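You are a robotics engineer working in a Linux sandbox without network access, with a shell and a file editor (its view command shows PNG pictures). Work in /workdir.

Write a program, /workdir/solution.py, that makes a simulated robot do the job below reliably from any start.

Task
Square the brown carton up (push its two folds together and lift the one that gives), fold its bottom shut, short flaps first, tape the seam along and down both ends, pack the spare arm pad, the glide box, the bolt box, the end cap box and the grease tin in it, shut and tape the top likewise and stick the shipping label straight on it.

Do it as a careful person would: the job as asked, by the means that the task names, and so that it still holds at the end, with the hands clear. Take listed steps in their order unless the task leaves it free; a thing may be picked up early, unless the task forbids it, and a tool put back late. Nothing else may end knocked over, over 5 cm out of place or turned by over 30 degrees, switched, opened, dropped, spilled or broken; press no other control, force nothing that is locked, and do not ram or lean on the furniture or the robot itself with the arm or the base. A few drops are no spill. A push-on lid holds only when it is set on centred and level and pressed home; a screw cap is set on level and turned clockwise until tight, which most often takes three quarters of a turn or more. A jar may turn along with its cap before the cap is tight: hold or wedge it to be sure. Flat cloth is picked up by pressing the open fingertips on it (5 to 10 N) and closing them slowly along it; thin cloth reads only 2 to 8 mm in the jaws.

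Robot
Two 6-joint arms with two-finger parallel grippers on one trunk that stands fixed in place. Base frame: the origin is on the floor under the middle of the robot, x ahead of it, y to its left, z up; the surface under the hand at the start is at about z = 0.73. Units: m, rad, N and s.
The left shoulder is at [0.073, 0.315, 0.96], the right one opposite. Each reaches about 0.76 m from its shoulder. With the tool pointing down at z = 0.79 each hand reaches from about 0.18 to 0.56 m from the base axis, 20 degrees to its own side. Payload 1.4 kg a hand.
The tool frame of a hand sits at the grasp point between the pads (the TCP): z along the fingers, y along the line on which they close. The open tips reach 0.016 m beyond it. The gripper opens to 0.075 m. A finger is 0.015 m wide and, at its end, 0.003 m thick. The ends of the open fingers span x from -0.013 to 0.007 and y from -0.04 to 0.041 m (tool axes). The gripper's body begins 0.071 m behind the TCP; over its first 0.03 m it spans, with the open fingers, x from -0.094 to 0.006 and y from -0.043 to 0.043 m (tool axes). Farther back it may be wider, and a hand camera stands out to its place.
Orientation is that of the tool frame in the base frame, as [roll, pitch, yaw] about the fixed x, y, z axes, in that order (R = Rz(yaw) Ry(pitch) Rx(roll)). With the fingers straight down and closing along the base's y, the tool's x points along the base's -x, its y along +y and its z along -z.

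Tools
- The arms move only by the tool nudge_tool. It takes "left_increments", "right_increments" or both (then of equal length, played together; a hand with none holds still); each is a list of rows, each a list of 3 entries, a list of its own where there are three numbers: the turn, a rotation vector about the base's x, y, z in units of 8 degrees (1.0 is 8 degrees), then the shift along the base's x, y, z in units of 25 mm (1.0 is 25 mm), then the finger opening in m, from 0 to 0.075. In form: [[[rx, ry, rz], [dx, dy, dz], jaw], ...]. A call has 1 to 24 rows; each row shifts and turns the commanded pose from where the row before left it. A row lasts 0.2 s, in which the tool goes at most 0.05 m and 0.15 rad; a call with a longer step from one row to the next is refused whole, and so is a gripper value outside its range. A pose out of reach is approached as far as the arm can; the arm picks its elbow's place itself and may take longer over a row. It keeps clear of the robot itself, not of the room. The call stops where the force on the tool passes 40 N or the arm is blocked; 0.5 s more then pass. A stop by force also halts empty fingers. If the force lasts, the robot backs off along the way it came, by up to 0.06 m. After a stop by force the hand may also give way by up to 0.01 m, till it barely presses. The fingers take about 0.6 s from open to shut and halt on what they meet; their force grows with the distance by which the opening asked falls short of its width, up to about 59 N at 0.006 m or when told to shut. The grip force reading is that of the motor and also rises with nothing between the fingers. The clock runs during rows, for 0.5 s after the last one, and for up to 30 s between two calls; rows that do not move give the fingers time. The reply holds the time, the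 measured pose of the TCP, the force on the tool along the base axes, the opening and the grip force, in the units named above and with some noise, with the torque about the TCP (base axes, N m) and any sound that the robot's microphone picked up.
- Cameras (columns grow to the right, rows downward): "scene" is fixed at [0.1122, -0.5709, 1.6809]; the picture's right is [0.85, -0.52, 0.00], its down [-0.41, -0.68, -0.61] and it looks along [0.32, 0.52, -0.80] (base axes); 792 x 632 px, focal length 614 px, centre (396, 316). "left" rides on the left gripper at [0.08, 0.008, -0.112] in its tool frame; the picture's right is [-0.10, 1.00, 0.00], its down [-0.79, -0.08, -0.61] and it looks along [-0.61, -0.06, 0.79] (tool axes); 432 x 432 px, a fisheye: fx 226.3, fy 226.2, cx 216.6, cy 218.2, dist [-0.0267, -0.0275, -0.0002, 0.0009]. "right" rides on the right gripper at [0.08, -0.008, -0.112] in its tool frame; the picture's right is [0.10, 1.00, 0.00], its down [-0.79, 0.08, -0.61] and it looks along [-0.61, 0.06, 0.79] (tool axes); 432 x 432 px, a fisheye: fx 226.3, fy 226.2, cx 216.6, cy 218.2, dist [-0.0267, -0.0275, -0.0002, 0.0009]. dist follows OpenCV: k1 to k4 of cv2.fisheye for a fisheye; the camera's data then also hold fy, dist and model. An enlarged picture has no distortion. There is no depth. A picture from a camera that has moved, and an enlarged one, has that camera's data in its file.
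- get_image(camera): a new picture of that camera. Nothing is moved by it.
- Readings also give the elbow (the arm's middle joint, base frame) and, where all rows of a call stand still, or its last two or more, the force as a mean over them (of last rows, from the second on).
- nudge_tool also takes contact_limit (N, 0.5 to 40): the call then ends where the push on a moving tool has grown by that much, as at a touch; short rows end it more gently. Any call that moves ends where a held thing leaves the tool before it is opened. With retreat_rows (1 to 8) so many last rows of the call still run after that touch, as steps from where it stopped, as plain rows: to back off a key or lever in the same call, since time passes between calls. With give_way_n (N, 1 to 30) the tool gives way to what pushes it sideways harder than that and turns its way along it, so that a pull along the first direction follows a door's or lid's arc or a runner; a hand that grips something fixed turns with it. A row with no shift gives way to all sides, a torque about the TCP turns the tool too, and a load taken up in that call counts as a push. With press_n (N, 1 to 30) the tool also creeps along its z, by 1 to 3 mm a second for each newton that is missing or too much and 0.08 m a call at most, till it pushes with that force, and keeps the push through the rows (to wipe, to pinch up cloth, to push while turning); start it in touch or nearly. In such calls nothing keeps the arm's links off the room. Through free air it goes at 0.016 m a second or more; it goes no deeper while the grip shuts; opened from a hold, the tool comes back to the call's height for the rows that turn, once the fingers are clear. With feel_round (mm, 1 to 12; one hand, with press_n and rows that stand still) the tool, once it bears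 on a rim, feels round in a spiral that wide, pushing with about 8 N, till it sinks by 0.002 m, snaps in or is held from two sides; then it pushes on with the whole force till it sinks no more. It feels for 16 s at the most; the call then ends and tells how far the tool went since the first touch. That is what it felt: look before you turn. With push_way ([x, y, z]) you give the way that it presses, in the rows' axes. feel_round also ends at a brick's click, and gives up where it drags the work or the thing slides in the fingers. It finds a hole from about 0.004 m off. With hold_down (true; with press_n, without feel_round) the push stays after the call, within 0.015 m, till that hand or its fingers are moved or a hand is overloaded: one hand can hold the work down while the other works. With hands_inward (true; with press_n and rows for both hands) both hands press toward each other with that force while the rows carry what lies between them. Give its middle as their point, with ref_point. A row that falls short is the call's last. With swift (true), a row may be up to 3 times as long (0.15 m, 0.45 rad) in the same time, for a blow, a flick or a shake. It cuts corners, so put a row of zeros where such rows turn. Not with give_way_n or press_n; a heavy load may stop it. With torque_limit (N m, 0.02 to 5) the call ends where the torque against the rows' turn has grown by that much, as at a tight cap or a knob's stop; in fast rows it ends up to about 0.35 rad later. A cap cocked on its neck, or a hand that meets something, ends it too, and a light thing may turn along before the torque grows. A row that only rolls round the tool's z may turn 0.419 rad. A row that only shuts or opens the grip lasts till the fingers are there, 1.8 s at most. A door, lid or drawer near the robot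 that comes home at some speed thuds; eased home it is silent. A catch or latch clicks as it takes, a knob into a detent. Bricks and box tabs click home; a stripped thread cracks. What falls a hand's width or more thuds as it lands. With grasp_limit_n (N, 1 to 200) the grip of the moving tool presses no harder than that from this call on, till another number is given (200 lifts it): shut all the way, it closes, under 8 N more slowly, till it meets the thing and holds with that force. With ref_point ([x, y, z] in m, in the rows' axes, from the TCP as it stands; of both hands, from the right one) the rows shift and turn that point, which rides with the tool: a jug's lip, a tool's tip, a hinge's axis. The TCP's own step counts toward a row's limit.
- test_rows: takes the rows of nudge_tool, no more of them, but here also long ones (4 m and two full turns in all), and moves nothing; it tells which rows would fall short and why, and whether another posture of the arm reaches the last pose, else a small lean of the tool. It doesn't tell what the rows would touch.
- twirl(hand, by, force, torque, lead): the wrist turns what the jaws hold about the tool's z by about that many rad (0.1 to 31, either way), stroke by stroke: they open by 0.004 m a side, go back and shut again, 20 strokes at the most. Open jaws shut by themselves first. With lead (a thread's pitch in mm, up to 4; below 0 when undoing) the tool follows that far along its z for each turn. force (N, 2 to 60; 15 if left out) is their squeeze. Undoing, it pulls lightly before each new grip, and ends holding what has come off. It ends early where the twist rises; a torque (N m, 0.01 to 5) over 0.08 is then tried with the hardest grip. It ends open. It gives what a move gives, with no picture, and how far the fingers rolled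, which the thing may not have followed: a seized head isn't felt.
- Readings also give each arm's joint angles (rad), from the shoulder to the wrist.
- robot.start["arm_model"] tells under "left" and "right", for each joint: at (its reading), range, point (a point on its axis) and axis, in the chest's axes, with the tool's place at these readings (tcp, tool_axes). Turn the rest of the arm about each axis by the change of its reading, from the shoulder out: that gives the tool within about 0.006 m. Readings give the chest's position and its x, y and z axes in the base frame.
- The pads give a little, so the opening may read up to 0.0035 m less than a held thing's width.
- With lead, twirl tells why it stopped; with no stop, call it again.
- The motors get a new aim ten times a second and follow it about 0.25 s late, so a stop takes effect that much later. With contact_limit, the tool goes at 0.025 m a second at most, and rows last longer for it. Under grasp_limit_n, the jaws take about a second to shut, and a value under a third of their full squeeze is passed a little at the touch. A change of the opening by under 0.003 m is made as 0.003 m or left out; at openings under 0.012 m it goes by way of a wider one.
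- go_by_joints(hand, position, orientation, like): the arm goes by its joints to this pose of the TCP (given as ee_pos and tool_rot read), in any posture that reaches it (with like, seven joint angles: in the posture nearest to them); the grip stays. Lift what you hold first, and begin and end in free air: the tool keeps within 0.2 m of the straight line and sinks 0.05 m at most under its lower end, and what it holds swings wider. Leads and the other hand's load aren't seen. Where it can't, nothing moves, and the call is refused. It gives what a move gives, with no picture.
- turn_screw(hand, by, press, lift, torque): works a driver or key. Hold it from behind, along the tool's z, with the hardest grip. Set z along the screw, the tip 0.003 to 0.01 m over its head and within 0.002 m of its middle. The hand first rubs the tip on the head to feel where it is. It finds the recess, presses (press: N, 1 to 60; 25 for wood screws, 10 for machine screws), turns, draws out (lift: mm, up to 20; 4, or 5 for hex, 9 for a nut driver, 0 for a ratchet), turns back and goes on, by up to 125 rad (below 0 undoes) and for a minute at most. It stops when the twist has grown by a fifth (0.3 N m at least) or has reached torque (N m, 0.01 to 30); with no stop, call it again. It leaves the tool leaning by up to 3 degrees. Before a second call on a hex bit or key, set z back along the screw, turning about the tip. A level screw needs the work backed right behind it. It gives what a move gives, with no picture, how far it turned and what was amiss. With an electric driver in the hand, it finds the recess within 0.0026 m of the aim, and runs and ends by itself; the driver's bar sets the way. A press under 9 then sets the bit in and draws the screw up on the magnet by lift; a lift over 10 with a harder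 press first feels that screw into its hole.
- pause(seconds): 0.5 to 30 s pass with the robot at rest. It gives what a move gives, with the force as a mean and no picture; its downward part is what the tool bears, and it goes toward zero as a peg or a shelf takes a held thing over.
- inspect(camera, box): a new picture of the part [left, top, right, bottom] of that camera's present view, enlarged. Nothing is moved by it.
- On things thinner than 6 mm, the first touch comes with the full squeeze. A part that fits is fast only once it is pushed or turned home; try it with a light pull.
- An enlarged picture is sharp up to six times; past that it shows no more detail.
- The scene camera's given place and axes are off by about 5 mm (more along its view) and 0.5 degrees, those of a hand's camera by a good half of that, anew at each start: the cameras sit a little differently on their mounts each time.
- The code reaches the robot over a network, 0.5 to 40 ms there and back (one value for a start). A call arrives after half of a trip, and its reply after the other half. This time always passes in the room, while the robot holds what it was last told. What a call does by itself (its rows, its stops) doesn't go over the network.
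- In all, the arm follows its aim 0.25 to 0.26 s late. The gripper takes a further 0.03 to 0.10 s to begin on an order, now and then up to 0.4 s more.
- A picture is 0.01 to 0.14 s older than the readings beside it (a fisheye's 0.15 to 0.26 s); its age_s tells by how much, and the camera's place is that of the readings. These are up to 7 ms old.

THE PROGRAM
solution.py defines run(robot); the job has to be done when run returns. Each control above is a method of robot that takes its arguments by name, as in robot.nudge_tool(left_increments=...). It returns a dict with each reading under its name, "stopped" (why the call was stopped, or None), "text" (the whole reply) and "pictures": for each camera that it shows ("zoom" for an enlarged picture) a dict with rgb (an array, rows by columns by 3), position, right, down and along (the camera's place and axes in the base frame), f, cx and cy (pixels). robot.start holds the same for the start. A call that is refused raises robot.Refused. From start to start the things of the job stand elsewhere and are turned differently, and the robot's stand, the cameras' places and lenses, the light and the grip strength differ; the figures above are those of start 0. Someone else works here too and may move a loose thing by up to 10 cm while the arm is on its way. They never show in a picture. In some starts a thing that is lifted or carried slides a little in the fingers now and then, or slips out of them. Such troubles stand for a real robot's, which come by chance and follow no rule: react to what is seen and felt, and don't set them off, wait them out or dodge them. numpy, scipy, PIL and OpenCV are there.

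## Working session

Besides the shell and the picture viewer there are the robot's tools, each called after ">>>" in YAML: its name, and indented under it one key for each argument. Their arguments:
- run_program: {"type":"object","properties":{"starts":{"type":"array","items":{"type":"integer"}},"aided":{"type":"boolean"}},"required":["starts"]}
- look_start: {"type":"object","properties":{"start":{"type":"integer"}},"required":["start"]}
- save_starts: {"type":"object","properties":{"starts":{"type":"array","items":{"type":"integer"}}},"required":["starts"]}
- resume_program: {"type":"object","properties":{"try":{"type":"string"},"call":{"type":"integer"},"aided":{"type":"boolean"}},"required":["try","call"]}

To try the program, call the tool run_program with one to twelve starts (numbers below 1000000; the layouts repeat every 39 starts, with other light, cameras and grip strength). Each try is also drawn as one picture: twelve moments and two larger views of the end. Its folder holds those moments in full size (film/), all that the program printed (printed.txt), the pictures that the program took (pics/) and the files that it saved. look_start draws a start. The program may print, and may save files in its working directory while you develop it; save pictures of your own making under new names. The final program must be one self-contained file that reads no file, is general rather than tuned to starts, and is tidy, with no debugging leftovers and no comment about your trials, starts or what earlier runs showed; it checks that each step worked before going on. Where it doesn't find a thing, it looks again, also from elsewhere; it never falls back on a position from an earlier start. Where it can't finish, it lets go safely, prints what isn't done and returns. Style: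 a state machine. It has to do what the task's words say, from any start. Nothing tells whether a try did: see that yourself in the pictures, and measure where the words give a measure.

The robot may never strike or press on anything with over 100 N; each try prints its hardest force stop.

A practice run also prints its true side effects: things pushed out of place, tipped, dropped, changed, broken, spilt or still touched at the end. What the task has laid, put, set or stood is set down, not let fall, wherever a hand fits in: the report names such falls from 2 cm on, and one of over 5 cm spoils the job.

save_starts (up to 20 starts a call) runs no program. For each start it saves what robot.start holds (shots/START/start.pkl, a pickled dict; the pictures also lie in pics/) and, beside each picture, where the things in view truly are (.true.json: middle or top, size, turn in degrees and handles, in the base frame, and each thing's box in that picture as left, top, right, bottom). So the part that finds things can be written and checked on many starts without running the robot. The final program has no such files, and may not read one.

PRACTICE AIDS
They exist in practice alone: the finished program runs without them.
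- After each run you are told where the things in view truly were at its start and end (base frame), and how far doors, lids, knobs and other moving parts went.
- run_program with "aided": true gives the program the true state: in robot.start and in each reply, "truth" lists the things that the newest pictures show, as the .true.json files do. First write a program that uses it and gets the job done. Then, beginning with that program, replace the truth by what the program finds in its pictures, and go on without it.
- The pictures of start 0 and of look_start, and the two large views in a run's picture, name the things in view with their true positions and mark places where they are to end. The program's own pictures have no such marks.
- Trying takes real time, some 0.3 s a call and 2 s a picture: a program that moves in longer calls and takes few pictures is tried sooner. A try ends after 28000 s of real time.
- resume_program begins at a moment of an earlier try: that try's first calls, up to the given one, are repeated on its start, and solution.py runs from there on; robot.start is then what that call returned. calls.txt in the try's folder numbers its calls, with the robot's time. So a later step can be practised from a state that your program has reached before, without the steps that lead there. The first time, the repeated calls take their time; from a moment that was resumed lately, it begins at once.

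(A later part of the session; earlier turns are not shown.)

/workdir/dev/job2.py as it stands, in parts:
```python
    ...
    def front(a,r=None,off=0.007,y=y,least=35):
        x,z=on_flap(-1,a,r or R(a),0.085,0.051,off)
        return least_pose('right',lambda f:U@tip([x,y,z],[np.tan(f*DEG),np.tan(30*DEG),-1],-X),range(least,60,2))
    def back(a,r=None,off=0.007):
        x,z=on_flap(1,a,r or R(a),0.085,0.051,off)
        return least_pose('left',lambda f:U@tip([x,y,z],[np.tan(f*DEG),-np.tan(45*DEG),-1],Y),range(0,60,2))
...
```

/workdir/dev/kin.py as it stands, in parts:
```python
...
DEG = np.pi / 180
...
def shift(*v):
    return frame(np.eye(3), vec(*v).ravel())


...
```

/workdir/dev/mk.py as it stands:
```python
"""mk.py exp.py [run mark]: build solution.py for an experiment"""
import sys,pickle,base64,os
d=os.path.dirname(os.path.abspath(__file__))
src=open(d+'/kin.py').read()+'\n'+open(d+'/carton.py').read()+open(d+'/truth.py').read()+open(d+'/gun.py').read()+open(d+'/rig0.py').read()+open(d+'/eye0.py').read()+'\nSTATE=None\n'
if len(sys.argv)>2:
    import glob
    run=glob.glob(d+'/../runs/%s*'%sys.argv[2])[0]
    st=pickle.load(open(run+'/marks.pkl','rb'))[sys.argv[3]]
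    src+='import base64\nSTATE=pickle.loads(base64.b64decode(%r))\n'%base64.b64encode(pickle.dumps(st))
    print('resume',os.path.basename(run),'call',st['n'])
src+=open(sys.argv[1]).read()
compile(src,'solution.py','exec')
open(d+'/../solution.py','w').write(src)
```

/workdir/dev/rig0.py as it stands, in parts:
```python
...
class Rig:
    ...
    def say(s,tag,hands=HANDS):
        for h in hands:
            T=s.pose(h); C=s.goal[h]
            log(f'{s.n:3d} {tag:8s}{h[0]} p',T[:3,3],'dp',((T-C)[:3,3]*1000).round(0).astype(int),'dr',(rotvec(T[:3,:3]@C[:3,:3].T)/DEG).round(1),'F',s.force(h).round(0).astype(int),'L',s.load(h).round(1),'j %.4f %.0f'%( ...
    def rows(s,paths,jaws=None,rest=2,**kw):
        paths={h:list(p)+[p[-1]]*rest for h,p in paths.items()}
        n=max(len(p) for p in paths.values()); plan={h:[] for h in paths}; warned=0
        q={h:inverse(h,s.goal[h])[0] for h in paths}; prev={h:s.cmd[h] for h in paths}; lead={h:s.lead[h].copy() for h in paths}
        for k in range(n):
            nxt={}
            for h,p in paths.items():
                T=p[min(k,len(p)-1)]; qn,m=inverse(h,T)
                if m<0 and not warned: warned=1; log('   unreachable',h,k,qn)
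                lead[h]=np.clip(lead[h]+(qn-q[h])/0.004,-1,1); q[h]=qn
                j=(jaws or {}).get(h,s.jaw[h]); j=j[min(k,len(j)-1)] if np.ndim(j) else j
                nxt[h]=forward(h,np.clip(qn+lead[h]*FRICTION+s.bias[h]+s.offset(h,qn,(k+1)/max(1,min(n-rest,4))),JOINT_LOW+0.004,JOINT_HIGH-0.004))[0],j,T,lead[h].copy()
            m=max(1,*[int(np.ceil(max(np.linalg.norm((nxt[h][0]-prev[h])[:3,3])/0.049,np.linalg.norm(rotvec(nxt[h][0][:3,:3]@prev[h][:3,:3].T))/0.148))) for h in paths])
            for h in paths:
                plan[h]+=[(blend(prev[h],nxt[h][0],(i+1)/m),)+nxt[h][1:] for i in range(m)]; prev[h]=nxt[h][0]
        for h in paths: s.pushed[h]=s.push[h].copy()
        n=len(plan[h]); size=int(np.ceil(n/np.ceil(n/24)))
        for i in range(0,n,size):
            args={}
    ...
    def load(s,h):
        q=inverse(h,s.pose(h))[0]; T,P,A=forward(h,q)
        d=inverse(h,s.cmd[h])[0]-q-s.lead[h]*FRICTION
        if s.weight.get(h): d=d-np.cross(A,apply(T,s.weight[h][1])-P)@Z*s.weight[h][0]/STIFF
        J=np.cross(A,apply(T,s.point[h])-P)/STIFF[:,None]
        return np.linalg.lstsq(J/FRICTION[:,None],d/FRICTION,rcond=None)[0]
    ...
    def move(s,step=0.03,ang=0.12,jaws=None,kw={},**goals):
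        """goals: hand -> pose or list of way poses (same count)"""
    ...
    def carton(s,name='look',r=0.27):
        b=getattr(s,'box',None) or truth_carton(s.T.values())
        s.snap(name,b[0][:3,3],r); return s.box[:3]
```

```bash
cd /workdir; cat dev/job2.py
```

```text
STOP='tape'
def level(K):
    a=K[:3,0]; return frame(rot(Z*np.arctan2(a[1],a[0])),[*K[:2,3],TABLE])
def floor_frame(K,th):
    return level(K@wall_frames(th)['front'])
def poke(C,y,z,side,tilt,fw=15,x=0):
    return C@tip([x,y,z],[np.tan(fw*DEG),-side*np.tan(tilt*DEG),-1],[-1,0,0])
def least(hand,make,options,margin=0.12):
    m=[inverse(hand,make(o))[1] for o in options]
    return next((o for o,v in zip(options,m) if v>margin),options[int(np.argmax(m))])
def reach(hand,C,y,z,tilt,lo=3,x=0,after=np.eye(4)):
    "poke with the least forward lean that is in reach"
    make=lambda f:poke(C,y,z,SIDE[hand],tilt,f,x)@after
    return make(least(hand,make,np.arange(lo,50,1.0),0.13))
def corner(a): return vec(-0.12-WIDTH*np.cos(a*DEG)-CARD*np.sin(a*DEG),0.008+WIDTH*np.sin(a*DEG))
def s_open(g):
    K,th,_=g.carton(); C=floor_frame(K,th); b=C[:3,1]; x=float(np.clip(0.5-apply(C,[0,-0.3,0])[0],-0.025,0))
    P=lambda h:apply(inv(C)@g.pose(h),0.016*Z)
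    L=lambda y,z:reach('left',C,y,z,30,3,x); R=lambda y,z,t=0:reach('right',C,y,z,t,6,x)
    if not g.mount:
        g.swing(left=L(0.12,0.07),right=R(-0.23,0.08),jaws=dict(left=0,right=0)); calibrate(g,'left'); calibrate(g,'right')
    g.move(left=L(0.13,0.025),right=R(-0.299,0.03)); g.settle(*HANDS)
    el=fold_edge(g,'left',C@shift(x,0,0),0.12,0.002)-0.12; er=fold_edge(g,'right',C@shift(x,0,0),-0.29,0.012)+0.29; log('edges',round(el,4),round(er,4))
    g.move(left=L(0.128+el,0.02),right=R(-0.299+er,0.025)); g.settle(*HANDS)
    g.move(left=L(0.128+el,-0.005),right=R(-0.299+er,-0.005),step=0.008)
    zl,zr=P('left')[2],P('right')[2]+0.001
    g.push['left']=-3*Z
    g.move(left=g.goal['left'],right=R(-0.28+er,zr),step=0.005); yl,yr=P('left')[1],P('right')[1]; log('clamp %.4f %.4f %.4f z %.4f %.4f'%(yl-el,yr-er,yl-yr,zl,zr))
    def press(f,a):
        g.push['left']=-3*Z-f*b; g.push['right']=f*b
        y,z=corner(a)-corner(2)+[yr+0.00033*f,zr]
        return dict(left=L(yl-0.00033*f,zl-0.003),right=R(y,z))
    gap=lambda:np.linalg.norm(P('left')-P('right'))-yl+yr
    def note(tag):
        K,t,_=g.carton(tag); log('   ',tag,g.load('left').round(1),g.load('right').round(1),'open %.1f'%(t/DEG),'gap %.1f'%(1000*gap()),'tilt %.1f'%(K[2,1]/DEG),'y %.3f'%apply(inv(C),floor_frame(K,t)[:3,3])[1]); return t/DEG
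    def run_way(way,step=0.012): g.move(step=step,**{h:[w[h] for w in way] for h in HANDS})
    for f,a in ((5,2),(10,3),(10,11),(15,11),(20,11),(25,12),(30,12)):
        g.move(step=0.008,**press(f,a))
        if gap()<-0.012-0.001*f: log('slip'); return
        if f>10 and note('f%d'%f)>5: break
    for f,a in ((20,16),(12,22),(5,35)): g.move(step=0.008,**press(f,a))
    if note('gave')<10: return
    run_way([press(2,a) for a in range(40,86,5)]); note('upright')
    run_way([press(0,a) for a in range(80,20,-10)],0.025)
    C=C@shift(0,yl-el-0.126,0); Cl=C@shift(0,el,0); C=C@shift(0,er,0); down=shift(0,-0.07,0)
    def vee(a,C=C,dz=0,dy=0):
        t=np.interp(a,[40,90],[25,32]); y,z=corner(a)+[dy,dz]
        return reach('right',C,y+0.03*np.cos(t*DEG)+0.06*np.sin(t*DEG)**2/np.cos(t*DEG)*np.interp(a,[60,90],[1,0]),z-0.03*np.sin(t*DEG),t,15,x)
    g.move(right=[R(-0.30,0.085,15),R(-0.30,0.13,25)])
    g.move(right=reach('right',C,-0.275,0.12,25,15,x),jaws=dict(right=0.06))
    g.move(right=vee(15,dy=-0.025),step=0.015)
    g.move(right=vee(15,dy=0.005),step=0.01); g.push['right']=3*b
    g.rows(dict(right=[vee(a) for a in range(18,62,4)]))
    g.push['right']=1.5*b-2*Z
    g.rows(dict(right=[vee(a) for a in range(62,91,4)])); note('90')
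    g.push['left']=0*Z; g.push['right']=1.5*b-1*Z; C1=C@down
    g.move(left=reach('left',Cl,0.126,0.018,30,13,x),right=vee(90),step=0.008)
    g.move(left=reach('left',Cl@down,0.122,0.018,30,13,x),right=vee(90,C1),step=0.012)
    g.push['right']=1.5*b-3*Z; g.move(right=vee(92,C1))
    return 'crease'
def s_crease(g):
    K,th,_=g.carton(); C=floor_frame(K,th); b=C[:3,1]
    def top(a,dz=0): return reach('left',C,-0.03-WIDTH*np.cos(a*DEG),0.004+0.004*np.sin(a*DEG)+WIDTH*np.sin(a*DEG)+dz,15,10)
    g.move(left=[reach('left',C,0.16,0.05,30,15),reach('left',C,0.16,0.21,30,15),top(th/DEG,0.03)]); g.carton('leftover')
    g.move(left=top(th/DEG,-0.002),step=0.008); g.push['left']=-4*Z+1*b; g.move(left=g.goal['left']); g.say('press')
    g.push['right']=0*Z
    g.move(right=[shift(*(-0.03*b+0.02*Z))@g.goal['right'],shift(*(-0.09*b+0.07*Z))@g.goal['right']]); g.carton('handed')
    g.rows(dict(left=[top(a) for a in range(92,113,4)])); g.push['left']=-1*Z; g.carton('112')
    g.rows(dict(left=[top(a) for a in range(116,141,4)])); g.say('over',['left']); g.carton('over')
    g.push['left']=0*Z
    g.rows(dict(left=[top(a,0.006) for a in range(136,102,-4)]+[top(100,0.03),top(100,0.07)])); g.carton('free')
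    return 'stand'
def s_stand(g):
    K,th,_=g.carton(); C=level(K); y=-0.085*np.cos(th); D=frame(np.eye(3),[0.55,C[1,3],TABLE]); D[:3,:3]=rot(Z*np.arctan2(C[1,3],0.55))
    def pusher(h,C,x,z): return least_pose(h,lambda f:C@tip([x,y+SIDE[h]*0.085,z],[np.tan(f*DEG),-SIDE[h]*0.25,-1],-X),range(15,45))
    g.move(**{h:pusher(h,C,-0.17,0.22) for h in HANDS},jaws=dict(left=0,right=0)); g.move(**{h:pusher(h,C,-0.165,0.16) for h in HANDS})
    g.move(step=0.015,**{h:[pusher(h,C,-0.145,0.16),pusher(h,D,-0.145,0.16)] for h in HANDS}); g.carton('pushed')
    return 'pinch'
def least_pose(h,make,options,margin=0.1): return make(least(h,make,options,margin))
def s_pinch(g):
    K,th,_=g.carton(); C=level(K); W=wall_frames(th); s=vec(0,-np.cos(th),np.sin(th))
    def pinch(h,phi,depth=0.022):
        z=np.cos(phi*DEG)*X-np.sin(phi*DEG)*s
        return C@tip([-0.133+depth,SIDE[h]*0.122,K[2,3]-TABLE],z,-s-0.3*X)
    phi={h:least(h,lambda p:pinch(h,p,-0.015),range(24,60,2),0.06) for h in HANDS}; log(phi)
    g.move(**{h:[shift(0,0,0.05)@pinch(h,45,-0.04),pinch(h,phi[h],-0.015)] for h in HANDS},jaws=dict(left=0.05,right=0.05)); g.settle(*HANDS); g.say('before'); g.carton('before')
    g.move(step=0.012,**{h:pinch(h,phi[h]) for h in HANDS}); g.carton('in')
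    g.grip(n=5,left=0,right=0,kw=dict(grasp_limit_n=20)); g.say('pinch'); g.carton('pinch')
    P0=apply(C,[-0.111,0,K[2,3]-TABLE]); yaw0=np.arctan2(C[1,0],C[0,0]); goal=vec(0.45,-0.02); YAW=42*DEG
    def hold(rho,dz=0):
        u=rho/90; rho*=DEG; z=TABLE+0.248*np.sin(rho)+0.089*np.cos(rho)+dz; xy=P0[:2]+(goal-P0[:2])*min(1,u*1.8)
        return {h:frame(rot(Z*(yaw0+(YAW-yaw0)*u**2))@rot(Y*rho),[*xy,z])@tool([-0.007,SIDE[h]*0.122,0],[np.cos(phi[h]*DEG),0,-np.sin(phi[h]*DEG)],-Z-0.3*X)@shift(0,0,-0.008) for h in HANDS}
    def go(way): g.move(**{h:[w[h] for w in way] for h in HANDS})
    go([hold(r,0.015) for r in np.linspace(4,44,11)]+[hold(48,0.008),hold(50,0)]); g.say('up'); g.carton('up')
    for h in HANDS:
        g.grip(n=2,**{h:0.016}); phi[h]=-24; g.move(**{h:hold(50)[h]}); g.grip(n=4,**{h:0}); g.say('regrip'); g.carton('regrip')
    go([hold(r,0.006) for r in np.linspace(54,90,10)]); g.say('erect'); g.carton('erect'); go([hold(90,-0.002)])
    g.grip(n=2,left=0.03,right=0.03); g.carton('let')
    g.move(**{h:shift(0,0,0.04)@g.goal[h] for h in HANDS}); g.carton('clear')
    return 'short'
def upright(K):
    b=K[:3,1]; return frame(rot(Z*(np.arctan2(b[1],b[0])-np.pi/2)),[*K[:2,3],K[2,3]])
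def on_flap(side,a,r,half,z0,off=0.004):
    a*=DEG; return side*(half-r*np.sin(a)+off*np.cos(a)),z0+r*np.cos(a)+off*np.sin(a)
def s_short(g):
    K,th,_=g.carton(); U=upright(K)
    def at(h,a,r=None,off=0.007):
        s=SIDE[h]; y,z=on_flap(s,a,r or np.interp(a,[0,60,140],[0.068,0.062,0.054]),0.12,0.047,off); lean=np.interp(a,[0,90,140],[25,25,5])*DEG
        return least_pose(h,lambda f:U@tip([-0.015,y,z],[np.tan(f*DEG),-s*np.tan(lean),-1],-X),range(0,60,2),0.13)
    def implied(h):
        p=apply(inv(U)@g.pose(h),0.016*Z); d,z=0.12-SIDE[h]*p[1],p[2]-0.047
        return (np.arctan2(d,z)+np.arcsin(0.007/np.hypot(d,z)))/DEG
    g.move(**{h:[at(h,0,0.105,0.025),at(h,0,0.068,0.022)] for h in HANDS},jaws=dict(left=0,right=0))
    g.rows({h:[at(h,a) for a in np.arange(0,141,5)] for h in HANDS})
    for h in HANDS: g.push[h]=2.5*unit(SIDE[h]*U[:3,1]-0.8*Z)
    aim={h:150 for h in HANDS}
    for k in range(4):
        g.rows({h:[at(h,aim[h])]*3 for h in HANDS}); log([round(implied(h)) for h in HANDS]); g.carton('bend')
        if min(map(implied,HANDS))>147: break
        for h in HANDS: aim[h]+=np.clip(151-implied(h),0,10)
    g.say('fold'); g.call('pause',seconds=30); g.carton('held')
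    for h in HANDS: g.push[h]=0*Z
    g.rows({h:[at(h,a) for a in np.arange(140,69,-10)] for h in HANDS}); g.carton('rest')
    return 'long'
def s_long(g):
    K,th,_=g.carton(); U=upright(K); y=0.06
    R=lambda a:np.interp(a,[0,40,70,90],[0.072,0.066,0.066,0.066])
    def front(a,r=None,off=0.007,y=y,least=35):
        x,z=on_flap(-1,a,r or R(a),0.085,0.051,off)
        return least_pose('right',lambda f:U@tip([x,y,z],[np.tan(f*DEG),np.tan(30*DEG),-1],-X),range(least,60,2))
    def back(a,r=None,off=0.007):
        x,z=on_flap(1,a,r or R(a),0.085,0.051,off)
        return least_pose('left',lambda f:U@tip([x,y,z],[np.tan(f*DEG),-np.tan(45*DEG),-1],Y),range(0,60,2))
    g.move(left=[shift(0,0,0.07)@g.goal['left'],back(0,0.11,-0.07),back(0,0.11,0.03),back(0,0.072,0.025)],right=[shift(0,0,0.07)@g.goal['right'],front(0,0.11,-0.05,-0.07),front(0,0.11,0.03),front(0,0.072,0.025)]); g.say('before'); g.carton('before')
    for lo,hi in ((0,30),(35,60),(65,90)):
        if hi==90: g.push['left']=g.push['right']=-4*Z
        g.rows(dict(left=[back(a) for a in range(lo,hi+1,5)],right=[front(a) for a in range(lo,hi+1,5)])); g.say('fold'); g.carton('f%d'%hi)
        if g.box[2]['back',-1]<hi*0.5: return
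    g.move(right=[front(90,0.066,0.012,y),front(90,0.066,0.012,-0.03),front(90,0.066,0.004,-0.03)],step=0.015)
    g.push['left']=-2*Z; g.move(left=back(90,0.075,0.012)); g.move(left=back(90,0.085,0.012),jaws=dict(left=0.045)); g.grip(left=0.045); g.push['left']=-9*Z; g.move(left=back(90,0.085,0.004))
    g.push['right']=0*Z; g.move(right=shift(*(-0.06*U[:3,1]-0.03*U[:3,0]+0.06*Z))@g.goal['right']); g.say('held'); g.carton('held')
    return 'gun'
def gun_frame(g):
    t=g.T['red tape gun']; return frame(rot(Z*t['yaw']*DEG),t['centre'])
def s_gun(g):
    Hn=tool([-0.075,-0.015,-0.004],[np.tan(10*DEG),0,-1],-X); up=lambda T,d=0.07:shift(0,0,d)@T
    g.swing(right=tool([0.4,-0.38,0.95],[0.2,0,-1],-X),jaws=dict(right=0.06)); g.snap('gun',cam='right'); G=gun_frame(g)
    g.move(right=up(G@Hn)); g.settle('right'); g.move(right=G@Hn,step=0.015); g.grip(n=5,right=0,kw=dict(grasp_limit_n=200)); g.say('grip',['right'])
    g.weight['right']=(4.3,apply(inv(Hn),[0.01,0,0])); G2=G@shift(-0.075,-0.05,0)@turn(Z*65*DEG)
    g.move(right=[up(G@Hn,0.04),up(G2@Hn,0.04)]); g.move(right=up(G2@Hn,-0.002),step=0.01); g.weight['right']=None; g.grip(n=3,right=0.06)
    g.move(right=up(G2@Hn)); g.snap('turned',cam='right'); G=gun_frame(g); log(G2[:3,3],g.T['red tape gun'])
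    g.H=H=tool([-0.075,-0.015,-0.004],[np.tan(12*DEG),0,-1],X)
    g.swing(right=up(G@H)); g.settle('right'); g.move(right=G@H,step=0.015); g.grip(n=5,right=0); g.say('grip',['right']); g.snap('regrip',cam='right')
    g.weight['right']=(4.3,apply(inv(H),[0.01,0,0])); g.point['right']=apply(inv(H),ROLLER)
    g.move(right=up(G@H,0.16)); g.snap('lifted',cam='right')
    return 'tape'
def run(robot):
    g=Rig(robot,STATE); st=getattr(g,'stage','open')
    while st:
        try: st=globals()['s_'+st](g)
        except Abort: g.say('abort'); g.carton('abort'); return
        if st and st==STOP: g.mark(st); break
        if st: g.mark(st)
```

View /workdir/start0/pics/000_scene.png

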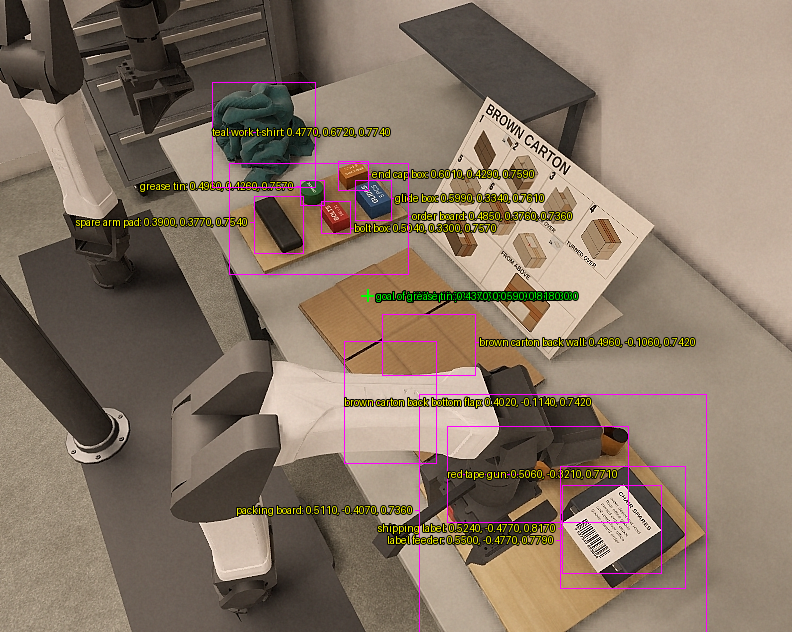

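```bash
cd /workdir; dev/l 1; ls runs | tail -5; python3 -c "
import json
for t in json.load(open('shots/5/pics/000_scene.true.json'))['things']: print(str(t)[:260])"
```

```text
/workdir/runs/039_start5
   unreachable right 0 [ 0.307  0.95   0.24   1.541  0.263 -0.348]
[144, 150]
[144, 151]
[145, 151]
[157, 151]
 98 fold    l p [0.379 0.033 0.881] dp [10 -6  4] dr [-1.6 -2.4  0.7] F [ 7 -6  3] L [-2.6  2.2 -1.9] j 0.0000 39
 98 fold    r p [ 0.507 -0.104  0.894] dp [ 4 -2  9] dr [ 0.  -1.7  0. ] F [-15  -4   1] L [ 0.8 -1.  -2.7] j 0.0000 29
MARK long call 103
   unreachable right 0 [ 0.297  0.987  0.42   1.558  0.548 -0.346]
106 before  l p [0.485 0.102 0.999] dp [ 0  1 -1] dr [0.4 0.6 1.2] F [ 5 -1  2] L [0.2 0.  0.5] j 0.0000 39
106 before  r p [ 0.334 -0.076  1.001] dp [-3 -2  0] dr [0.2 0.4 0.1] F [ 0 -1  3] L [ 0.2  0.6 -0.3] j 0.0000 28
108 fold    l p [0.466 0.079 0.995] dp [17 16  5] dr [ 2.3 -3.   3.4] F [10  1  3] L [-2.1 -3.  -0.4] j 0.0000 39
108 fold    r p [ 0.36  -0.048  0.987] dp [-14 -11  -4] dr [-1.7  3.  -0.2] F [-10  -8  -2] L [1.6 2.4 0.1] j 0.0000 28
035_start5
036_start5
037_start5
038_start5
039_start5
{'name': 'brown carton', 'centre': [0.44, 0.025, 0.732], 'size': [0.24, 0.101, 0.004], 'yaw': -90.0, 'tilt': 0, 'foot_top_z': [0.73, 0.733], 'box': [353, 402, 494, 494]}
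{'name': 'spare arm pad', 'centre': [0.52, 0.318, 0.754], 'size': [0.16, 0.05, 0.024], 'yaw': 90.0, 'tilt': 0, 'foot_top_z': [0.742, 0.766], 'box': [178, 465, 298, 583]}
{'name': 'brown carton inside', 'top': [0.395, 0.025, 0.818], 'size': [0.228, 0.158], 'yaw': -90.0}
{'name': 'glide box', 'centre': [0.73, 0.278, 0.761], 'size': [0.075, 0.05, 0.038], 'yaw': 90.0, 'tilt': 0, 'foot_top_z': [0.742, 0.78], 'box': [114, 367, 188, 438]}
{'name': 'bolt box', 'centre': [0.635, 0.273, 0.757], 'size': [0.06, 0.04, 0.03], 'yaw': 90.0, 'tilt': 0, 'foot_top_z': [0.742, 0.772], 'box': [173, 412, 232, 472]}
{'name': 'end cap box', 'centre': [0.73, 0.373, 0.759], 'size': [0.055, 0.04, 0.034], 'yaw': 180.0, 'tilt': 0, 'foot_top_z': [0.742, 0.776], 'box': [64, 423, 123, 481]}
{'name': 'grease tin', 'centre': [0.625, 0.368, 0.757], 'size': [0.052, 0.052, 0.03], 'yaw': 90.0, 'tilt': 0, 'foot_top_z': [0.742, 0.772], 'box': [126, 474, 174, 523]}
{'name': 'shipping label', 'centre': [0.535, -0.515, 0.817], 'size': [0.076, 0.114, 0.0], 'yaw': -90.0, 'tilt': 0, 'foot_top_z': [0.816, 0.818]}
{'name': 'brown carton back bottom flap', 'centre': [0.346, -0.145, 0.742], 'handles': [[0.311, -0.184, 0.742]], 'moves': 'turns', 'axis': [0.0, -1.0, 0.0], 'pivot': [0.389, -0.145, 0.742], 'now': 0.0, 'shut_open': [90.0, 0.0], 'box': [494, 299, 636, 437]}
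{'name': 'brown carton front bottom flap', 'centre': [0.346, 0.025, 0.732], 'handles': [[0.311, 0.064, 0.732]], 'moves': 'turns', 'axis': [0.0, 1.0, 0.0], 'pivot': [0.389, 0.025, 0.732], 'now': 0.0, 'shut_open': [90.0, 0.0], 'box': [415, 402, 572, 533]}
{'name': 'brown carton back wall', 'centre': [0.44, -0.145, 0.742], 'moves': 'turns', 'axis': [-1.0, 0.0, 0.0], 'pivot': [0.44, -0.265, 0.74], 'now': 178.0, 'shut_open': [90.0, 0.0], 'box': [433, 268, 587, 403]}
{'name': 'brown carton left bottom flap', 'centre': [0.35, 0.06, 0.739], 'handles': [[0.315, 0.033, 0.74]], 'moves': 'turns', 'axis': [0.0, -1.0, 0.03], 'pivot': [0.393, 0.06, 0.739], 'now': 0.0, 'shut_open': [90.0, 0.0], 'box': [413, 402, 542, 530]}
{'name': 'brown carton left wall', 'centre': [0.44, 0.06, 0.739], 'moves': 'turns', 'axis': [-1.0, 0.0, 0.0], 'pivot': [0.44, -0.025, 0.74], 'now': 2.0, 'shut_open': [90.0, 0.0], 'box': [355, 364, 490, 491]}
{'name': 'brown carton back top flap', 'centre': [0.534, -0.145, 0.742], 'handles': [[0.569, -0.145, 0.742]], 'moves': 'turns', 'axis': [0.0, 1.0, 0.0], 'pivot': [0.491, -0.145, 0.742], 'now': 0.0, 'shut_open': [90.0, 0.0], 'box': [389, 239, 513, 361]}
{'name': 'brown carton front top flap', 'centre': [0.534, 0.025, 0.732], 'handles': [[0.569, 0.025, 0.732]], 'moves': 'turns', 'axis': [0.0, -1.0, 0.0], 'pivot': [0.491, 0.025, 0.732], 'now': 0.0, 'shut_open': [90.0, 0.0], 'box': [308, 332, 435, 446]}
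{'name': 'brown carton left top flap', 'centre': [0.53, 0.06, 0.739], 'handles': [[0.565, 0.06, 0.739]], 'moves': 'turns', 'axis': [0.0, 1.0, -0.03], 'pivot': [0.487, 0.06, 0.739], 'now': 0.0, 'shut_open': [90.0, 0.0], 'box': [310, 334, 434, 446]}
```

```bash
cd /workdir; python3 - <<'E'
s=open('dev/job2.py').read()
a=s.index("    for lo,hi in ((0,30),(35,60),(65,90)):"); b=s.index("    g.move(right=[front(90,0.066,0.012,y)")
s=s[:a]+'''    for lo,hi,f in ((0,10,2),(15,30,3.5),(35,50,4),(55,70,4),(75,90,5)):
        for h,sd in (('left',1),('right',-1)): g.push[h]=f*(-sd*np.cos(hi*DEG)*U[:3,0]-np.sin(hi*DEG)*Z)
        g.rows(dict(left=[back(a) for a in range(lo,hi+1,5)],right=[front(a) for a in range(lo,hi+1,5)])); g.say('fold'); g.carton('f%d'%hi)
        if hi>40 and g.box[2]['back',-1]<hi*0.3: return
'''+s[b:]
open('dev/job2.py','w').write(s)
E
python3 dev/mk.py dev/job2.py 039 long
```

```text
resume 039_start5 call 103
```

>>> resume_program:
  try: "039_start5"
  call: 103
  aided: true

```text
start 5: the program ran to its end; ended at 225 s after 43 calls; force stops 0; side effects: tape gun is still touched; spares carton left bottom is still touched; spares carton front bottom is still touched; picture: runs/040_start5/film.png
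truly, at the start (base frame, m): brown carton middle [0.44, 0.025, 0.732], turned -90.0 degrees; spare arm pad middle [0.52, 0.318, 0.754], turned 90.0 degrees; brown carton inside top [0.395, 0.025, 0.818], turned -90.0 degrees; glide box middle [0.73, 0.278, 0.761], turned 90.0 degrees; bolt box middle [0.635, 0.273, 0.757], turned 90.0 degrees; end cap box middle [0.73, 0.373, 0.759], turned 180.0 degrees; grease tin middle [0.625, 0.368, 0.757], turned 90.0 degrees; shipping label middle [0.535, -0.515, 0.817], turned -90.0 degrees; brown carton back bottom flap middle [0.346, -0.145, 0.742], turned to 0.0 degrees (shut 90.0, open 0.0); brown carton front bottom flap middle [0.346, 0.025, 0.732], turned to 0.0 degrees (shut 90.0, open 0.0); brown carton back wall middle [0.44, -0.145, 0.742], turned to 178.0 degrees (shut 90.0, open 0.0); brown carton left bottom flap middle [0.35, 0.06, 0.739], turned to 0.0 degrees (shut 90.0, open 0.0); brown carton left wall middle [0.44, 0.06, 0.739], turned to 2.0 degrees (shut 90.0, open 0.0); brown carton back top flap middle [0.534, -0.145, 0.742], turned to 0.0 degrees (shut 90.0, open 0.0); brown carton front top flap middle [0.534, 0.025, 0.732], turned to 0.0 degrees (shut 90.0, open 0.0); brown carton left top flap middle [0.53, 0.06, 0.739], turned to 0.0 degrees (shut 90.0, open 0.0)
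truly, at the end (base frame, m): brown carton middle [0.473, -0.041, 0.866], turned -10.0 degrees; spare arm pad middle [0.52, 0.318, 0.754], turned 90.0 degrees; brown carton inside top [0.489, 0.044, 0.912], turned -10.0 degrees; glide box middle [0.73, 0.278, 0.761], turned 90.0 degrees; bolt box middle [0.635, 0.273, 0.757], turned 90.0 degrees; end cap box middle [0.73, 0.373, 0.759], turned 180.0 degrees; grease tin middle [0.625, 0.368, 0.757], turned 90.0 degrees; shipping label middle [0.535, -0.515, 0.817], turned -90.0 degrees; brown carton left bottom flap middle [0.404, 0.058, 0.886], turned to 130.0 degrees (shut 90.0, open 0.0); brown carton left wall middle [0.372, 0.065, 0.867], turned to 87.7 degrees (shut 90.0, open 0.0); red tape gun middle [0.443, -0.407, 0.926], turned 64.0 degrees; brown carton front bottom flap middle [0.473, -0.043, 0.96], turned to -1.2 degrees (shut 90.0, open 0.0); brown carton back bottom flap middle [0.507, 0.108, 0.956], turned to 28.4 degrees (shut 90.0, open 0.0); brown carton left top flap middle [0.372, 0.066, 0.777], turned to 0.0 degrees (shut 90.0, open 0.0); brown carton back wall middle [0.51, 0.129, 0.868], turned to 92.2 degrees (shut 90.0, open 0.0); brown carton right bottom flap middle [0.57, 0.031, 0.915], turned to 88.4 degrees (shut 90.0, open 0.0)
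truly, parts that move: brown carton back bottom flap turns from 90 (shut) to 0 (open) degrees: 0 at the start, -1.5 to 44.8 on the way, 28.4 at the end; brown carton front bottom flap turns from 90 (shut) to 0 (open) degrees: 0 at the start, -5.1 to 15.4 on the way, -1.2 at the end; brown carton back wall turns from 90 (shut) to 0 (open) degrees: 178 at the start, 92.1 to 178 on the way, 92.2 at the end; brown carton left bottom flap turns from 90 (shut) to 0 (open) degrees: 0 at the start, -1.5 to 153.9 on the way, 130 at the end; brown carton left wall turns from 90 (shut) to 0 (open) degrees: 2 at the start, 2 to 87.9 on the way, 87.7 at the end; brown carton back top flap turns from 90 (shut) to 0 (open) degrees: 0 at the start, 0 to 1 on the way, 1 at the end; brown carton front top flap turns from 90 (shut) to 0 (open) degrees: 0 at the start, -0.6 to 1 on the way, 1 at the end; brown carton left top flap turns from 90 (shut) to 0 (open) degrees: 0 at the start, 0 to 0 on the way, 0 at the end
```

```bash
cd /workdir; dev/v 4 0.5
```

```text
/workdir/runs/040_start5
     s01_look K [ 0.459 -0.028  0.866] a[ 0. -0. -1.] b[-0.71  0.71 -0.  ] open 88 bot:-2/96/-1/96 top:0/0/0/-0
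   unreachable right 0 [ 0.297  0.987  0.42   1.558  0.548 -0.346]
106 before  l p [0.487 0.101 1.003] dp [1 1 2] dr [0.3 0.2 1.2] F [ 5 -1  3] L [ 0.7 -0.4 -0.4] j 0.0000 39
106 before  r p [ 0.334 -0.076  1.001] dp [-3 -2  0] dr [ 0.   0.5 -0.2] F [ 1 -2  3] L [0.1 0.1 0.3] j 0.0000 29
     s02_before K [ 0.459 -0.028  0.866] a[ 0.  0. -1.] b[-0.71  0.71  0.  ] open 88 bot:-2/96/-1/96 top:1/0/1/-0
108 fold    l p [0.466 0.081 0.996] dp [ 2  2 -4] dr [0.7 0.6 0.3] F [9 0 3] L [-1.4 -1.8  0.2] j 0.0000 39
108 fold    r p [ 0.356 -0.058  0.997] dp [-2 -6 -3] dr [-0.5  0.4 -0.6] F [-8 -6 -3] L [ 1.   2.2 -0.1] j 0.0000 29
     s03_f10 K [ 0.46  -0.029  0.866] a[-0. -0. -1.] b[-0.73  0.68 -0.  ] open 88 bot:8/96/7/96 top:1/0/1/-0
110 fold    l p [0.461 0.075 0.992] dp [13 12  2] dr [ 1.9 -1.9  2.5] F [10  3  4] L [-3.6 -4.4 -1.8] j 0.0000 38
110 fold    r p [ 0.363 -0.048  0.982] dp [-12 -11  -9] dr [-2.5  2.6 -0.6] F [-12  -9  -2] L [ 3.   3.6 -0. ] j 0.0000 29
     s04_f30 K [ 0.471 -0.024  0.866] a[-0. -0. -1.] b[-0.77  0.63  0.  ] open 88 bot:14/96/16/93 top:0/0/1/-0
112 fold    l p [0.448 0.062 0.977] dp [13 13  0] dr [ 2.1 -2.2  2.7] F [10  2  4] L [-4.2 -3.6 -2.2] j 0.0000 39
112 fold    r p [ 0.369 -0.041  0.967] dp [-19 -17 -10] dr [-3.7  4.4 -0.5] F [-11 -10   1] L [ 3.8  5.2 -2.3] j 0.0000 29
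     s05_f50 K [ 0.477 -0.014  0.866] a[-0. -0. -1.] b[-0.77  0.64 -0.  ] open 88 bot:15/94/45/89 top:-1/0/1/-0
114 fold    l p [0.415 0.046 0.946] dp [-11   5 -12] dr [2.3 2.4 0.7] F [1 0 3] L [-0.6 -0.4 -1.2] j 0.0000 39
114 fold    r p [ 0.396 -0.021  0.947] dp [ -1  -6 -11] dr [-1.9  0.5 -0.5] F [-4 -3  0] L [ 0.2  0.5 -0.5] j 0.0000 28
     s06_f70 K [0.52  0.038 0.866] a[-0. -0. -1.] b[-0.79  0.61  0.  ] open 88 bot:1/94/28/89 top:-0/0/1/-0
116 fold    l p [0.421 0.044 0.938] dp [0 8 3] dr [0.9 0.8 1.8] F [ 0  4 14] L [ 2.7 -3.5 -8.6] j 0.0000 39
116 fold    r p [ 0.406 -0.018  0.941] dp [ 4 -8  5] dr [-1.6 -2.1 -0.9] F [-2 -3 10] L [-0.7  1.4 -4. ] j 0.0000 28
     s07_f90 K [0.522 0.04  0.866] a[-0. -0. -1.] b[-0.82  0.57  0.  ] open 88 bot:4/94/28/89 top:-0/0/1/-0
123 held    l p [0.395 0.032 0.911] dp [-13  10 -21] dr [3.1 4.5 1.4] F [2 0 8] L [ 0.2  0.4 -5.5] j 0.0452 0
123 held    r p [ 0.487 -0.141  0.998] dp [ 0 -4  5] dr [ 0.2 -0.8 -0.3] F [-11   0  -4] L [-0.3  1.1 -1. ] j 0.0000 28
     s08_held K [0.492 0.043 0.867] a[ 0.    0.01 -1.  ] b[-0.98  0.18 -0.  ] open 88 bot:-1/126/28/88 top:1/0/1/-0
MARK gun call 125
     s09_gun K [0.492 0.044 0.867] a[ 0.    0.01 -1.  ] b[-0.98  0.18 -0.  ] open 88 bot:-1/127/28/88 top:1/0/1/-0
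132 grip    r p [ 0.44  -0.374  0.767] dp [2 1 0] dr [-0.5 -0.3  0.3] F [-1 -1  6] L [ 0.1  0.1 -0.1] j 0.0221 52
     s10_turned K [0.492 0.044 0.867] a[-0.    0.01 -1.  ] b[-0.98  0.18  0.  ] open 88 bot:-1/129/28/88 top:1/0/1/-0
[ 0.438 -0.41   0.771] {'name': 'red tape gun', 'centre': [0.444, -0.407, 0.771], 'size': [0.307, 0.125, 0.058], 'yaw': 65.0, 'tilt': 0, 'foot_top_z': [0.742, 0.8], 'handles': [[0.42, -0.499, 0.771]], 'at': 137}
142 grip    r p [ 0.426 -0.481  0.766] dp [ 0  1 -1] dr [ 0.3  0.1 -0.4] F [-1  1  4] L [ 0.1  0.5 -0.6] j 0.0218 52
     s11_regrip K [0.492 0.044 0.867] a[ 0.    0.01 -1.  ] b[-0.98  0.18  0.  ] open 88 bot:-1/130/28/88 top:1/0/1/-0
     s12_lifted K [0.492 0.044 0.867] a[ 0.    0.01 -1.  ] b[-0.98  0.18  0.  ] open 88 bot:-1/130/28/88 top:1/0/1/-0
MARK tape call 146
```

View /workdir/view/m.png

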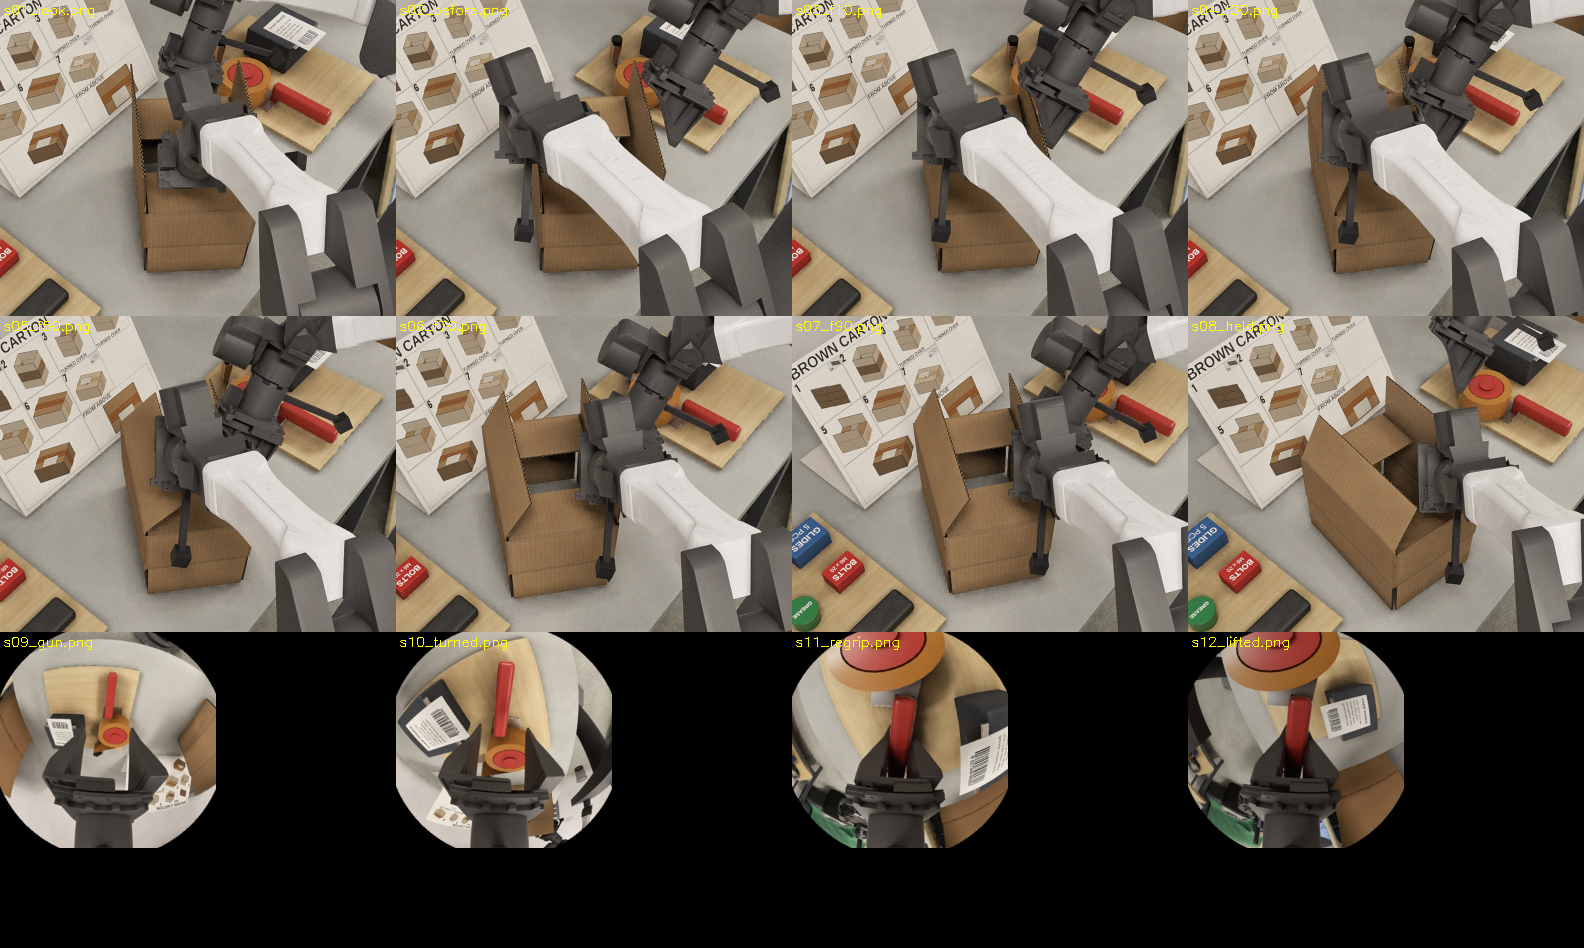

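```bash
cd /workdir; python3 - <<'E'
s=open('dev/rig0.py').read()
s=s.replace("def rows(s,paths,jaws=None,rest=2,**kw):","def rows(s,paths,jaws=None,rest=2,forces={},**kw):")
s=s.replace("                j=(jaws or {}).get(h,s.jaw[h])","                if h in forces: s.push[h]=s.pushed[h]=np.array(forces[h][min(k,len(forces[h])-1)],float)\n                j=(jaws or {}).get(h,s.jaw[h])")
open('dev/rig0.py','w').write(s)
s=open('dev/job2.py').read()
a=s.index("    g.move(left=[shift(0,0,0.07)@g.goal['left'],back(0,0.11,-0.07)"); b=s.index("    g.move(right=[front(90,0.066,0.012,y)")
s=s[:a]+'''    g.move(left=[shift(0,0,0.07)@g.goal['left'],back(0,0.11,-0.07),back(0,0.11,0.03),back(0,0.075,0.022)],right=[shift(0,0,0.07)@g.goal['right'],front(0,0.11,-0.05,-0.07),front(0,0.11,0.03),front(0,0.052,0.022)]); g.say('before'); g.carton('before')
    c=U[:3,0]; N=lambda a:np.interp(a,[0,16,90],[0,4.5,5.5]); cs=lambda a:np.cos(a*DEG); sn=lambda a:np.sin(a*DEG)
    for lo,hi in ((0,24),(28,56),(60,92)):
        A=range(lo,hi+1,4)
        g.rows(dict(left=[back(a) for a in A],right=[front(N(a)*cs(a)*2.4,0.052) for a in A]),forces=dict(left=[-N(a)*(cs(a)*c+sn(a)*Z) for a in A],right=[N(a)*cs(a)*c for a in A])); g.say('fold'); g.carton('b%d'%hi)
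    g.push['left']=-10*Z; g.move(left=back(90),right=[front(0,0.052,0.015),front(0,0.075,0.015)]); g.say('press'); g.carton('press')
    for lo,hi in ((0,24),(28,56),(60,92)):
        A=range(lo,hi+1,4)
        g.rows(dict(left=[back(90) for a in A],right=[front(a) for a in A]),forces=dict(right=[N(a)*(cs(a)*c-sn(a)*Z) for a in A],left=[-0.8*N(a)*cs(a)*c-(10-4*sn(a))*Z for a in A])); g.say('fold'); g.carton('f%d'%hi)
    return 'shut'
def s_shut(g):
'''+s[b:]
s=s.replace("R=lambda a:np.interp(a,[0,40,70,90],[0.072,0.066,0.066,0.066])","R=lambda a:np.interp(a,[0,40,70,90],[0.074,0.068,0.066,0.066])").replace("STOP='tape'","STOP='shut'")
open('dev/job2.py','w').write(s)
E
python3 dev/mk.py dev/job2.py 039 long
```

```text
resume 039_start5 call 103
```

>>> resume_program:
  try: "039_start5"
  call: 103
  aided: true

```text
start 5: the program ran to its end; ended at 189 s after 19 calls; force stops 0; side effects: spares carton left bottom is still touched; spares carton front bottom is still touched; picture: runs/041_start5/film.png
truly, at the start (base frame, m): brown carton middle [0.44, 0.025, 0.732], turned -90.0 degrees; spare arm pad middle [0.52, 0.318, 0.754], turned 90.0 degrees; brown carton inside top [0.395, 0.025, 0.818], turned -90.0 degrees; glide box middle [0.73, 0.278, 0.761], turned 90.0 degrees; bolt box middle [0.635, 0.273, 0.757], turned 90.0 degrees; end cap box middle [0.73, 0.373, 0.759], turned 180.0 degrees; grease tin middle [0.625, 0.368, 0.757], turned 90.0 degrees; shipping label middle [0.535, -0.515, 0.817], turned -90.0 degrees; brown carton back bottom flap middle [0.346, -0.145, 0.742], turned to 0.0 degrees (shut 90.0, open 0.0); brown carton front bottom flap middle [0.346, 0.025, 0.732], turned to 0.0 degrees (shut 90.0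, open 0.0); brown carton back wall middle [0.44, -0.145, 0.742], turned to 178.0 degrees (shut 90.0, open 0.0); brown carton left bottom flap middle [0.35, 0.06, 0.739], turned to 0.0 degrees (shut 90.0, open 0.0); brown carton left wall middle [0.44, 0.06, 0.739], turned to 2.0 degrees (shut 90.0, open 0.0); brown carton back top flap middle [0.534, -0.145, 0.742], turned to 0.0 degrees (shut 90.0, open 0.0); brown carton front top flap middle [0.534, 0.025, 0.732], turned to 0.0 degrees (shut 90.0, open 0.0); brown carton left top flap middle [0.53, 0.06, 0.739], turned to 0.0 degrees (shut 90.0, open 0.0)
truly, at the end (base frame, m): brown carton middle [0.458, -0.023, 0.866], turned -24.0 degrees; spare arm pad middle [0.52, 0.318, 0.754], turned 90.0 degrees; glide box middle [0.73, 0.278, 0.761], turned 90.0 degrees; bolt box middle [0.635, 0.273, 0.757], turned 90.0 degrees; end cap box middle [0.73, 0.373, 0.759], turned 180.0 degrees; grease tin middle [0.625, 0.368, 0.757], turned 90.0 degrees; shipping label middle [0.535, -0.515, 0.817], turned -90.0 degrees; brown carton left bottom flap middle [0.422, 0.086, 0.903], turned to 103.4 degrees (shut 90.0, open 0.0); brown carton front bottom flap middle [0.461, -0.017, 0.96], turned to 8.7 degrees (shut 90.0, open 0.0); brown carton left wall middle [0.385, 0.104, 0.866], turned to 87.7 degrees (shut 90.0, open 0.0); brown carton back bottom flap middle [0.52, 0.102, 0.944], turned to 52.1 degrees (shut 90.0, open 0.0); brown carton left top flap middle [0.385, 0.104, 0.777], turned to 0.0 degrees (shut 90.0, open 0.0); brown carton back wall middle [0.534, 0.133, 0.866], turned to 92.3 degrees (shut 90.0, open 0.0); brown carton right bottom flap middle [0.569, 0.025, 0.914], turned to 88.9 degrees (shut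 90.0, open 0.0); brown carton front top flap middle [0.458, -0.023, 0.773], turned to 0.1 degrees (shut 90.0, open 0.0); brown carton back top flap middle [0.534, 0.132, 0.773], turned to 1.3 degrees (shut 90.0, open 0.0)
truly, parts that move: brown carton back bottom flap turns from 90 (shut) to 0 (open) degrees: 0 at the start, -1.4 to 90.4 on the way, 52.1 at the end; brown carton front bottom flap turns from 90 (shut) to 0 (open) degrees: 0 at the start, -1.5 to 16.3 on the way, 8.7 at the end; brown carton back wall turns from 90 (shut) to 0 (open) degrees: 178 at the start, 92.3 to 178 on the way, 92.3 at the end; brown carton left bottom flap turns from 90 (shut) to 0 (open) degrees: 0 at the start, 0 to 103.4 on the way, 103.4 at the end; brown carton left wall turns from 90 (shut) to 0 (open) degrees: 2 at the start, 2 to 87.7 on the way, 87.7 at the end; brown carton back top flap turns from 90 (shut) to 0 (open) degrees: 0 at the start, 0 to 4.7 on the way, 1.3 at the end; brown carton front top flap turns from 90 (shut) to 0 (open) degrees: 0 at the start, -0.2 to 0.9 on the way, 0.1 at the end; brown carton left top flap turns from 90 (shut) to 0 (open) degrees: 0 at the start, 0 to 0 on the way, 0 at the end
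```

```bash
cd /workdir; dev/v 3 0.5
```

```text
/workdir/runs/041_start5
     s01_look K [ 0.459 -0.028  0.866] a[ 0. -0. -1.] b[-0.71  0.71 -0.  ] open 88 bot:-2/96/-1/96 top:0/0/0/-0
   unreachable right 0 [ 0.297  0.987  0.42   1.558  0.548 -0.346]
106 before  l p [0.485 0.099 1.002] dp [ 1  0 -1] dr [0.5 0.3 1. ] F [ 7 -2  3] L [-0.3  0.3  1. ] j 0.0000 39
106 before  r p [ 0.336 -0.074  0.981] dp [-3 -2 -1] dr [-0.2  0.7  0. ] F [ 1 -2  3] L [0.4 0.3 0.4] j 0.0000 29
     s02_before K [ 0.459 -0.028  0.866] a[-0. -0. -1.] b[-0.71  0.71 -0.  ] open 88 bot:-2/96/-1/96 top:1/0/0/-0
108 fold    l p [0.456 0.072 0.996] dp [4 5 0] dr [ 0.7 -0.4  1.2] F [10  2  4] L [-3.4 -3.8 -1.8] j 0.0000 39
108 fold    r p [ 0.356 -0.057  0.983] dp [ 0 -2  1] dr [ 0.  -0.4 -0.5] F [-8 -7 -1] L [2.5 3.1 0.2] j 0.0000 29
     s03_b24 K [ 0.461 -0.028  0.866] a[-0. -0. -1.] b[-0.75  0.67  0.  ] open 88 bot:11/96/15/95 top:0/0/0/-0
110 fold    l p [0.434 0.048 0.975] dp [2 2 3] dr [ 0.1 -0.6  0.6] F [7 1 6] L [-1.6 -2.7 -5. ] j 0.0000 38
110 fold    r p [ 0.355 -0.058  0.982] dp [ 0 -1  0] dr [-0.1 -0.3 -0.4] F [5 0 2] L [1.6 1.6 0.9] j 0.0000 29
     s04_b56 K [ 0.461 -0.029  0.866] a[-0. -0. -1.] b[-0.75  0.67  0.  ] open 88 bot:10/96/48/95 top:0/0/0/-0
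112 fold    l p [0.42  0.041 0.927] dp [-1  5 -6] dr [1.4 1.  0.9] F [0 2 9] L [ 0.1 -0.5 -4.7] j 0.0000 39
112 fold    r p [ 0.351 -0.064  0.981] dp [ 1 -2  0] dr [-0.2 -0.7 -0.4] F [6 2 2] L [-0.8 -0.4  1. ] j 0.0000 29
     s05_b92 K [ 0.461 -0.028  0.866] a[-0.  0. -1.] b[-0.75  0.67  0.  ] open 88 bot:6/96/90/95 top:0/0/2/-0
114 press   l p [0.42  0.042 0.927] dp [-2  6 -9] dr [1.9 1.1 1. ] F [-1  3  7] L [-0.9  0.2 -7.8] j 0.0000 39
114 press   r p [ 0.343 -0.068  1.004] dp [-2 -1  0] dr [ 0.3 -0.2  0.1] F [ 0  2 -4] L [-0.4 -0.8  0.9] j 0.0000 29
     s06_press K [ 0.461 -0.028  0.866] a[-0.  0. -1.] b[-0.75  0.67  0.  ] open 88 bot:1/96/90/95 top:0/0/2/-0
116 fold    l p [0.42  0.042 0.927] dp [-1  7 -8] dr [2.1 0.8 1.4] F [1 4 6] L [-3.3 -2.3 -6.2] j 0.0000 39
116 fold    r p [ 0.365 -0.047  0.992] dp [-6 -6 -4] dr [-0.8  0.9 -0. ] F [-11  -8  -2] L [ 3.1  3.9 -1.3] j 0.0000 28
     s07_f24 K [ 0.464 -0.025  0.866] a[-0.  0. -1.] b[-0.74  0.67  0.  ] open 88 bot:16/96/90/95 top:0/0/5/-0
118 fold    l p [0.407 0.045 0.916] dp [-15   9 -20] dr [3.5 4.9 0.7] F [1 2 3] L [-0.1 -2.1 -4.4] j 0.0000 39
118 fold    r p [ 0.394 -0.025  0.961] dp [  2  -5 -11] dr [-1.6 -0.5 -0.5] F [-8 -6 -1] L [ 0.5  0.5 -0.2] j 0.0000 29
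     s08_f56 K [0.5   0.029 0.866] a[-0. -0. -1.] b[-0.82  0.57  0.  ] open 88 bot:4/103/52/89 top:-0/0/5/-0
120 fold    l p [0.41  0.053 0.914] dp [-11  17 -21] dr [4.6 4.7 2.3] F [0 4 4] L [ 1.3 -2.2 -4.4] j 0.0000 38
120 fold    r p [ 0.402 -0.017  0.934] dp [ 0 -7  0] dr [-1.3 -0.9 -0.4] F [ 0 -3 11] L [-0.6  0.9 -4.4] j 0.0000 28
     s09_f92 K [0.496 0.055 0.866] a[-0. -0. -1.] b[-0.92  0.4   0.  ] open 88 bot:9/103/52/89 top:0/0/1/-0
MARK shut call 122
```

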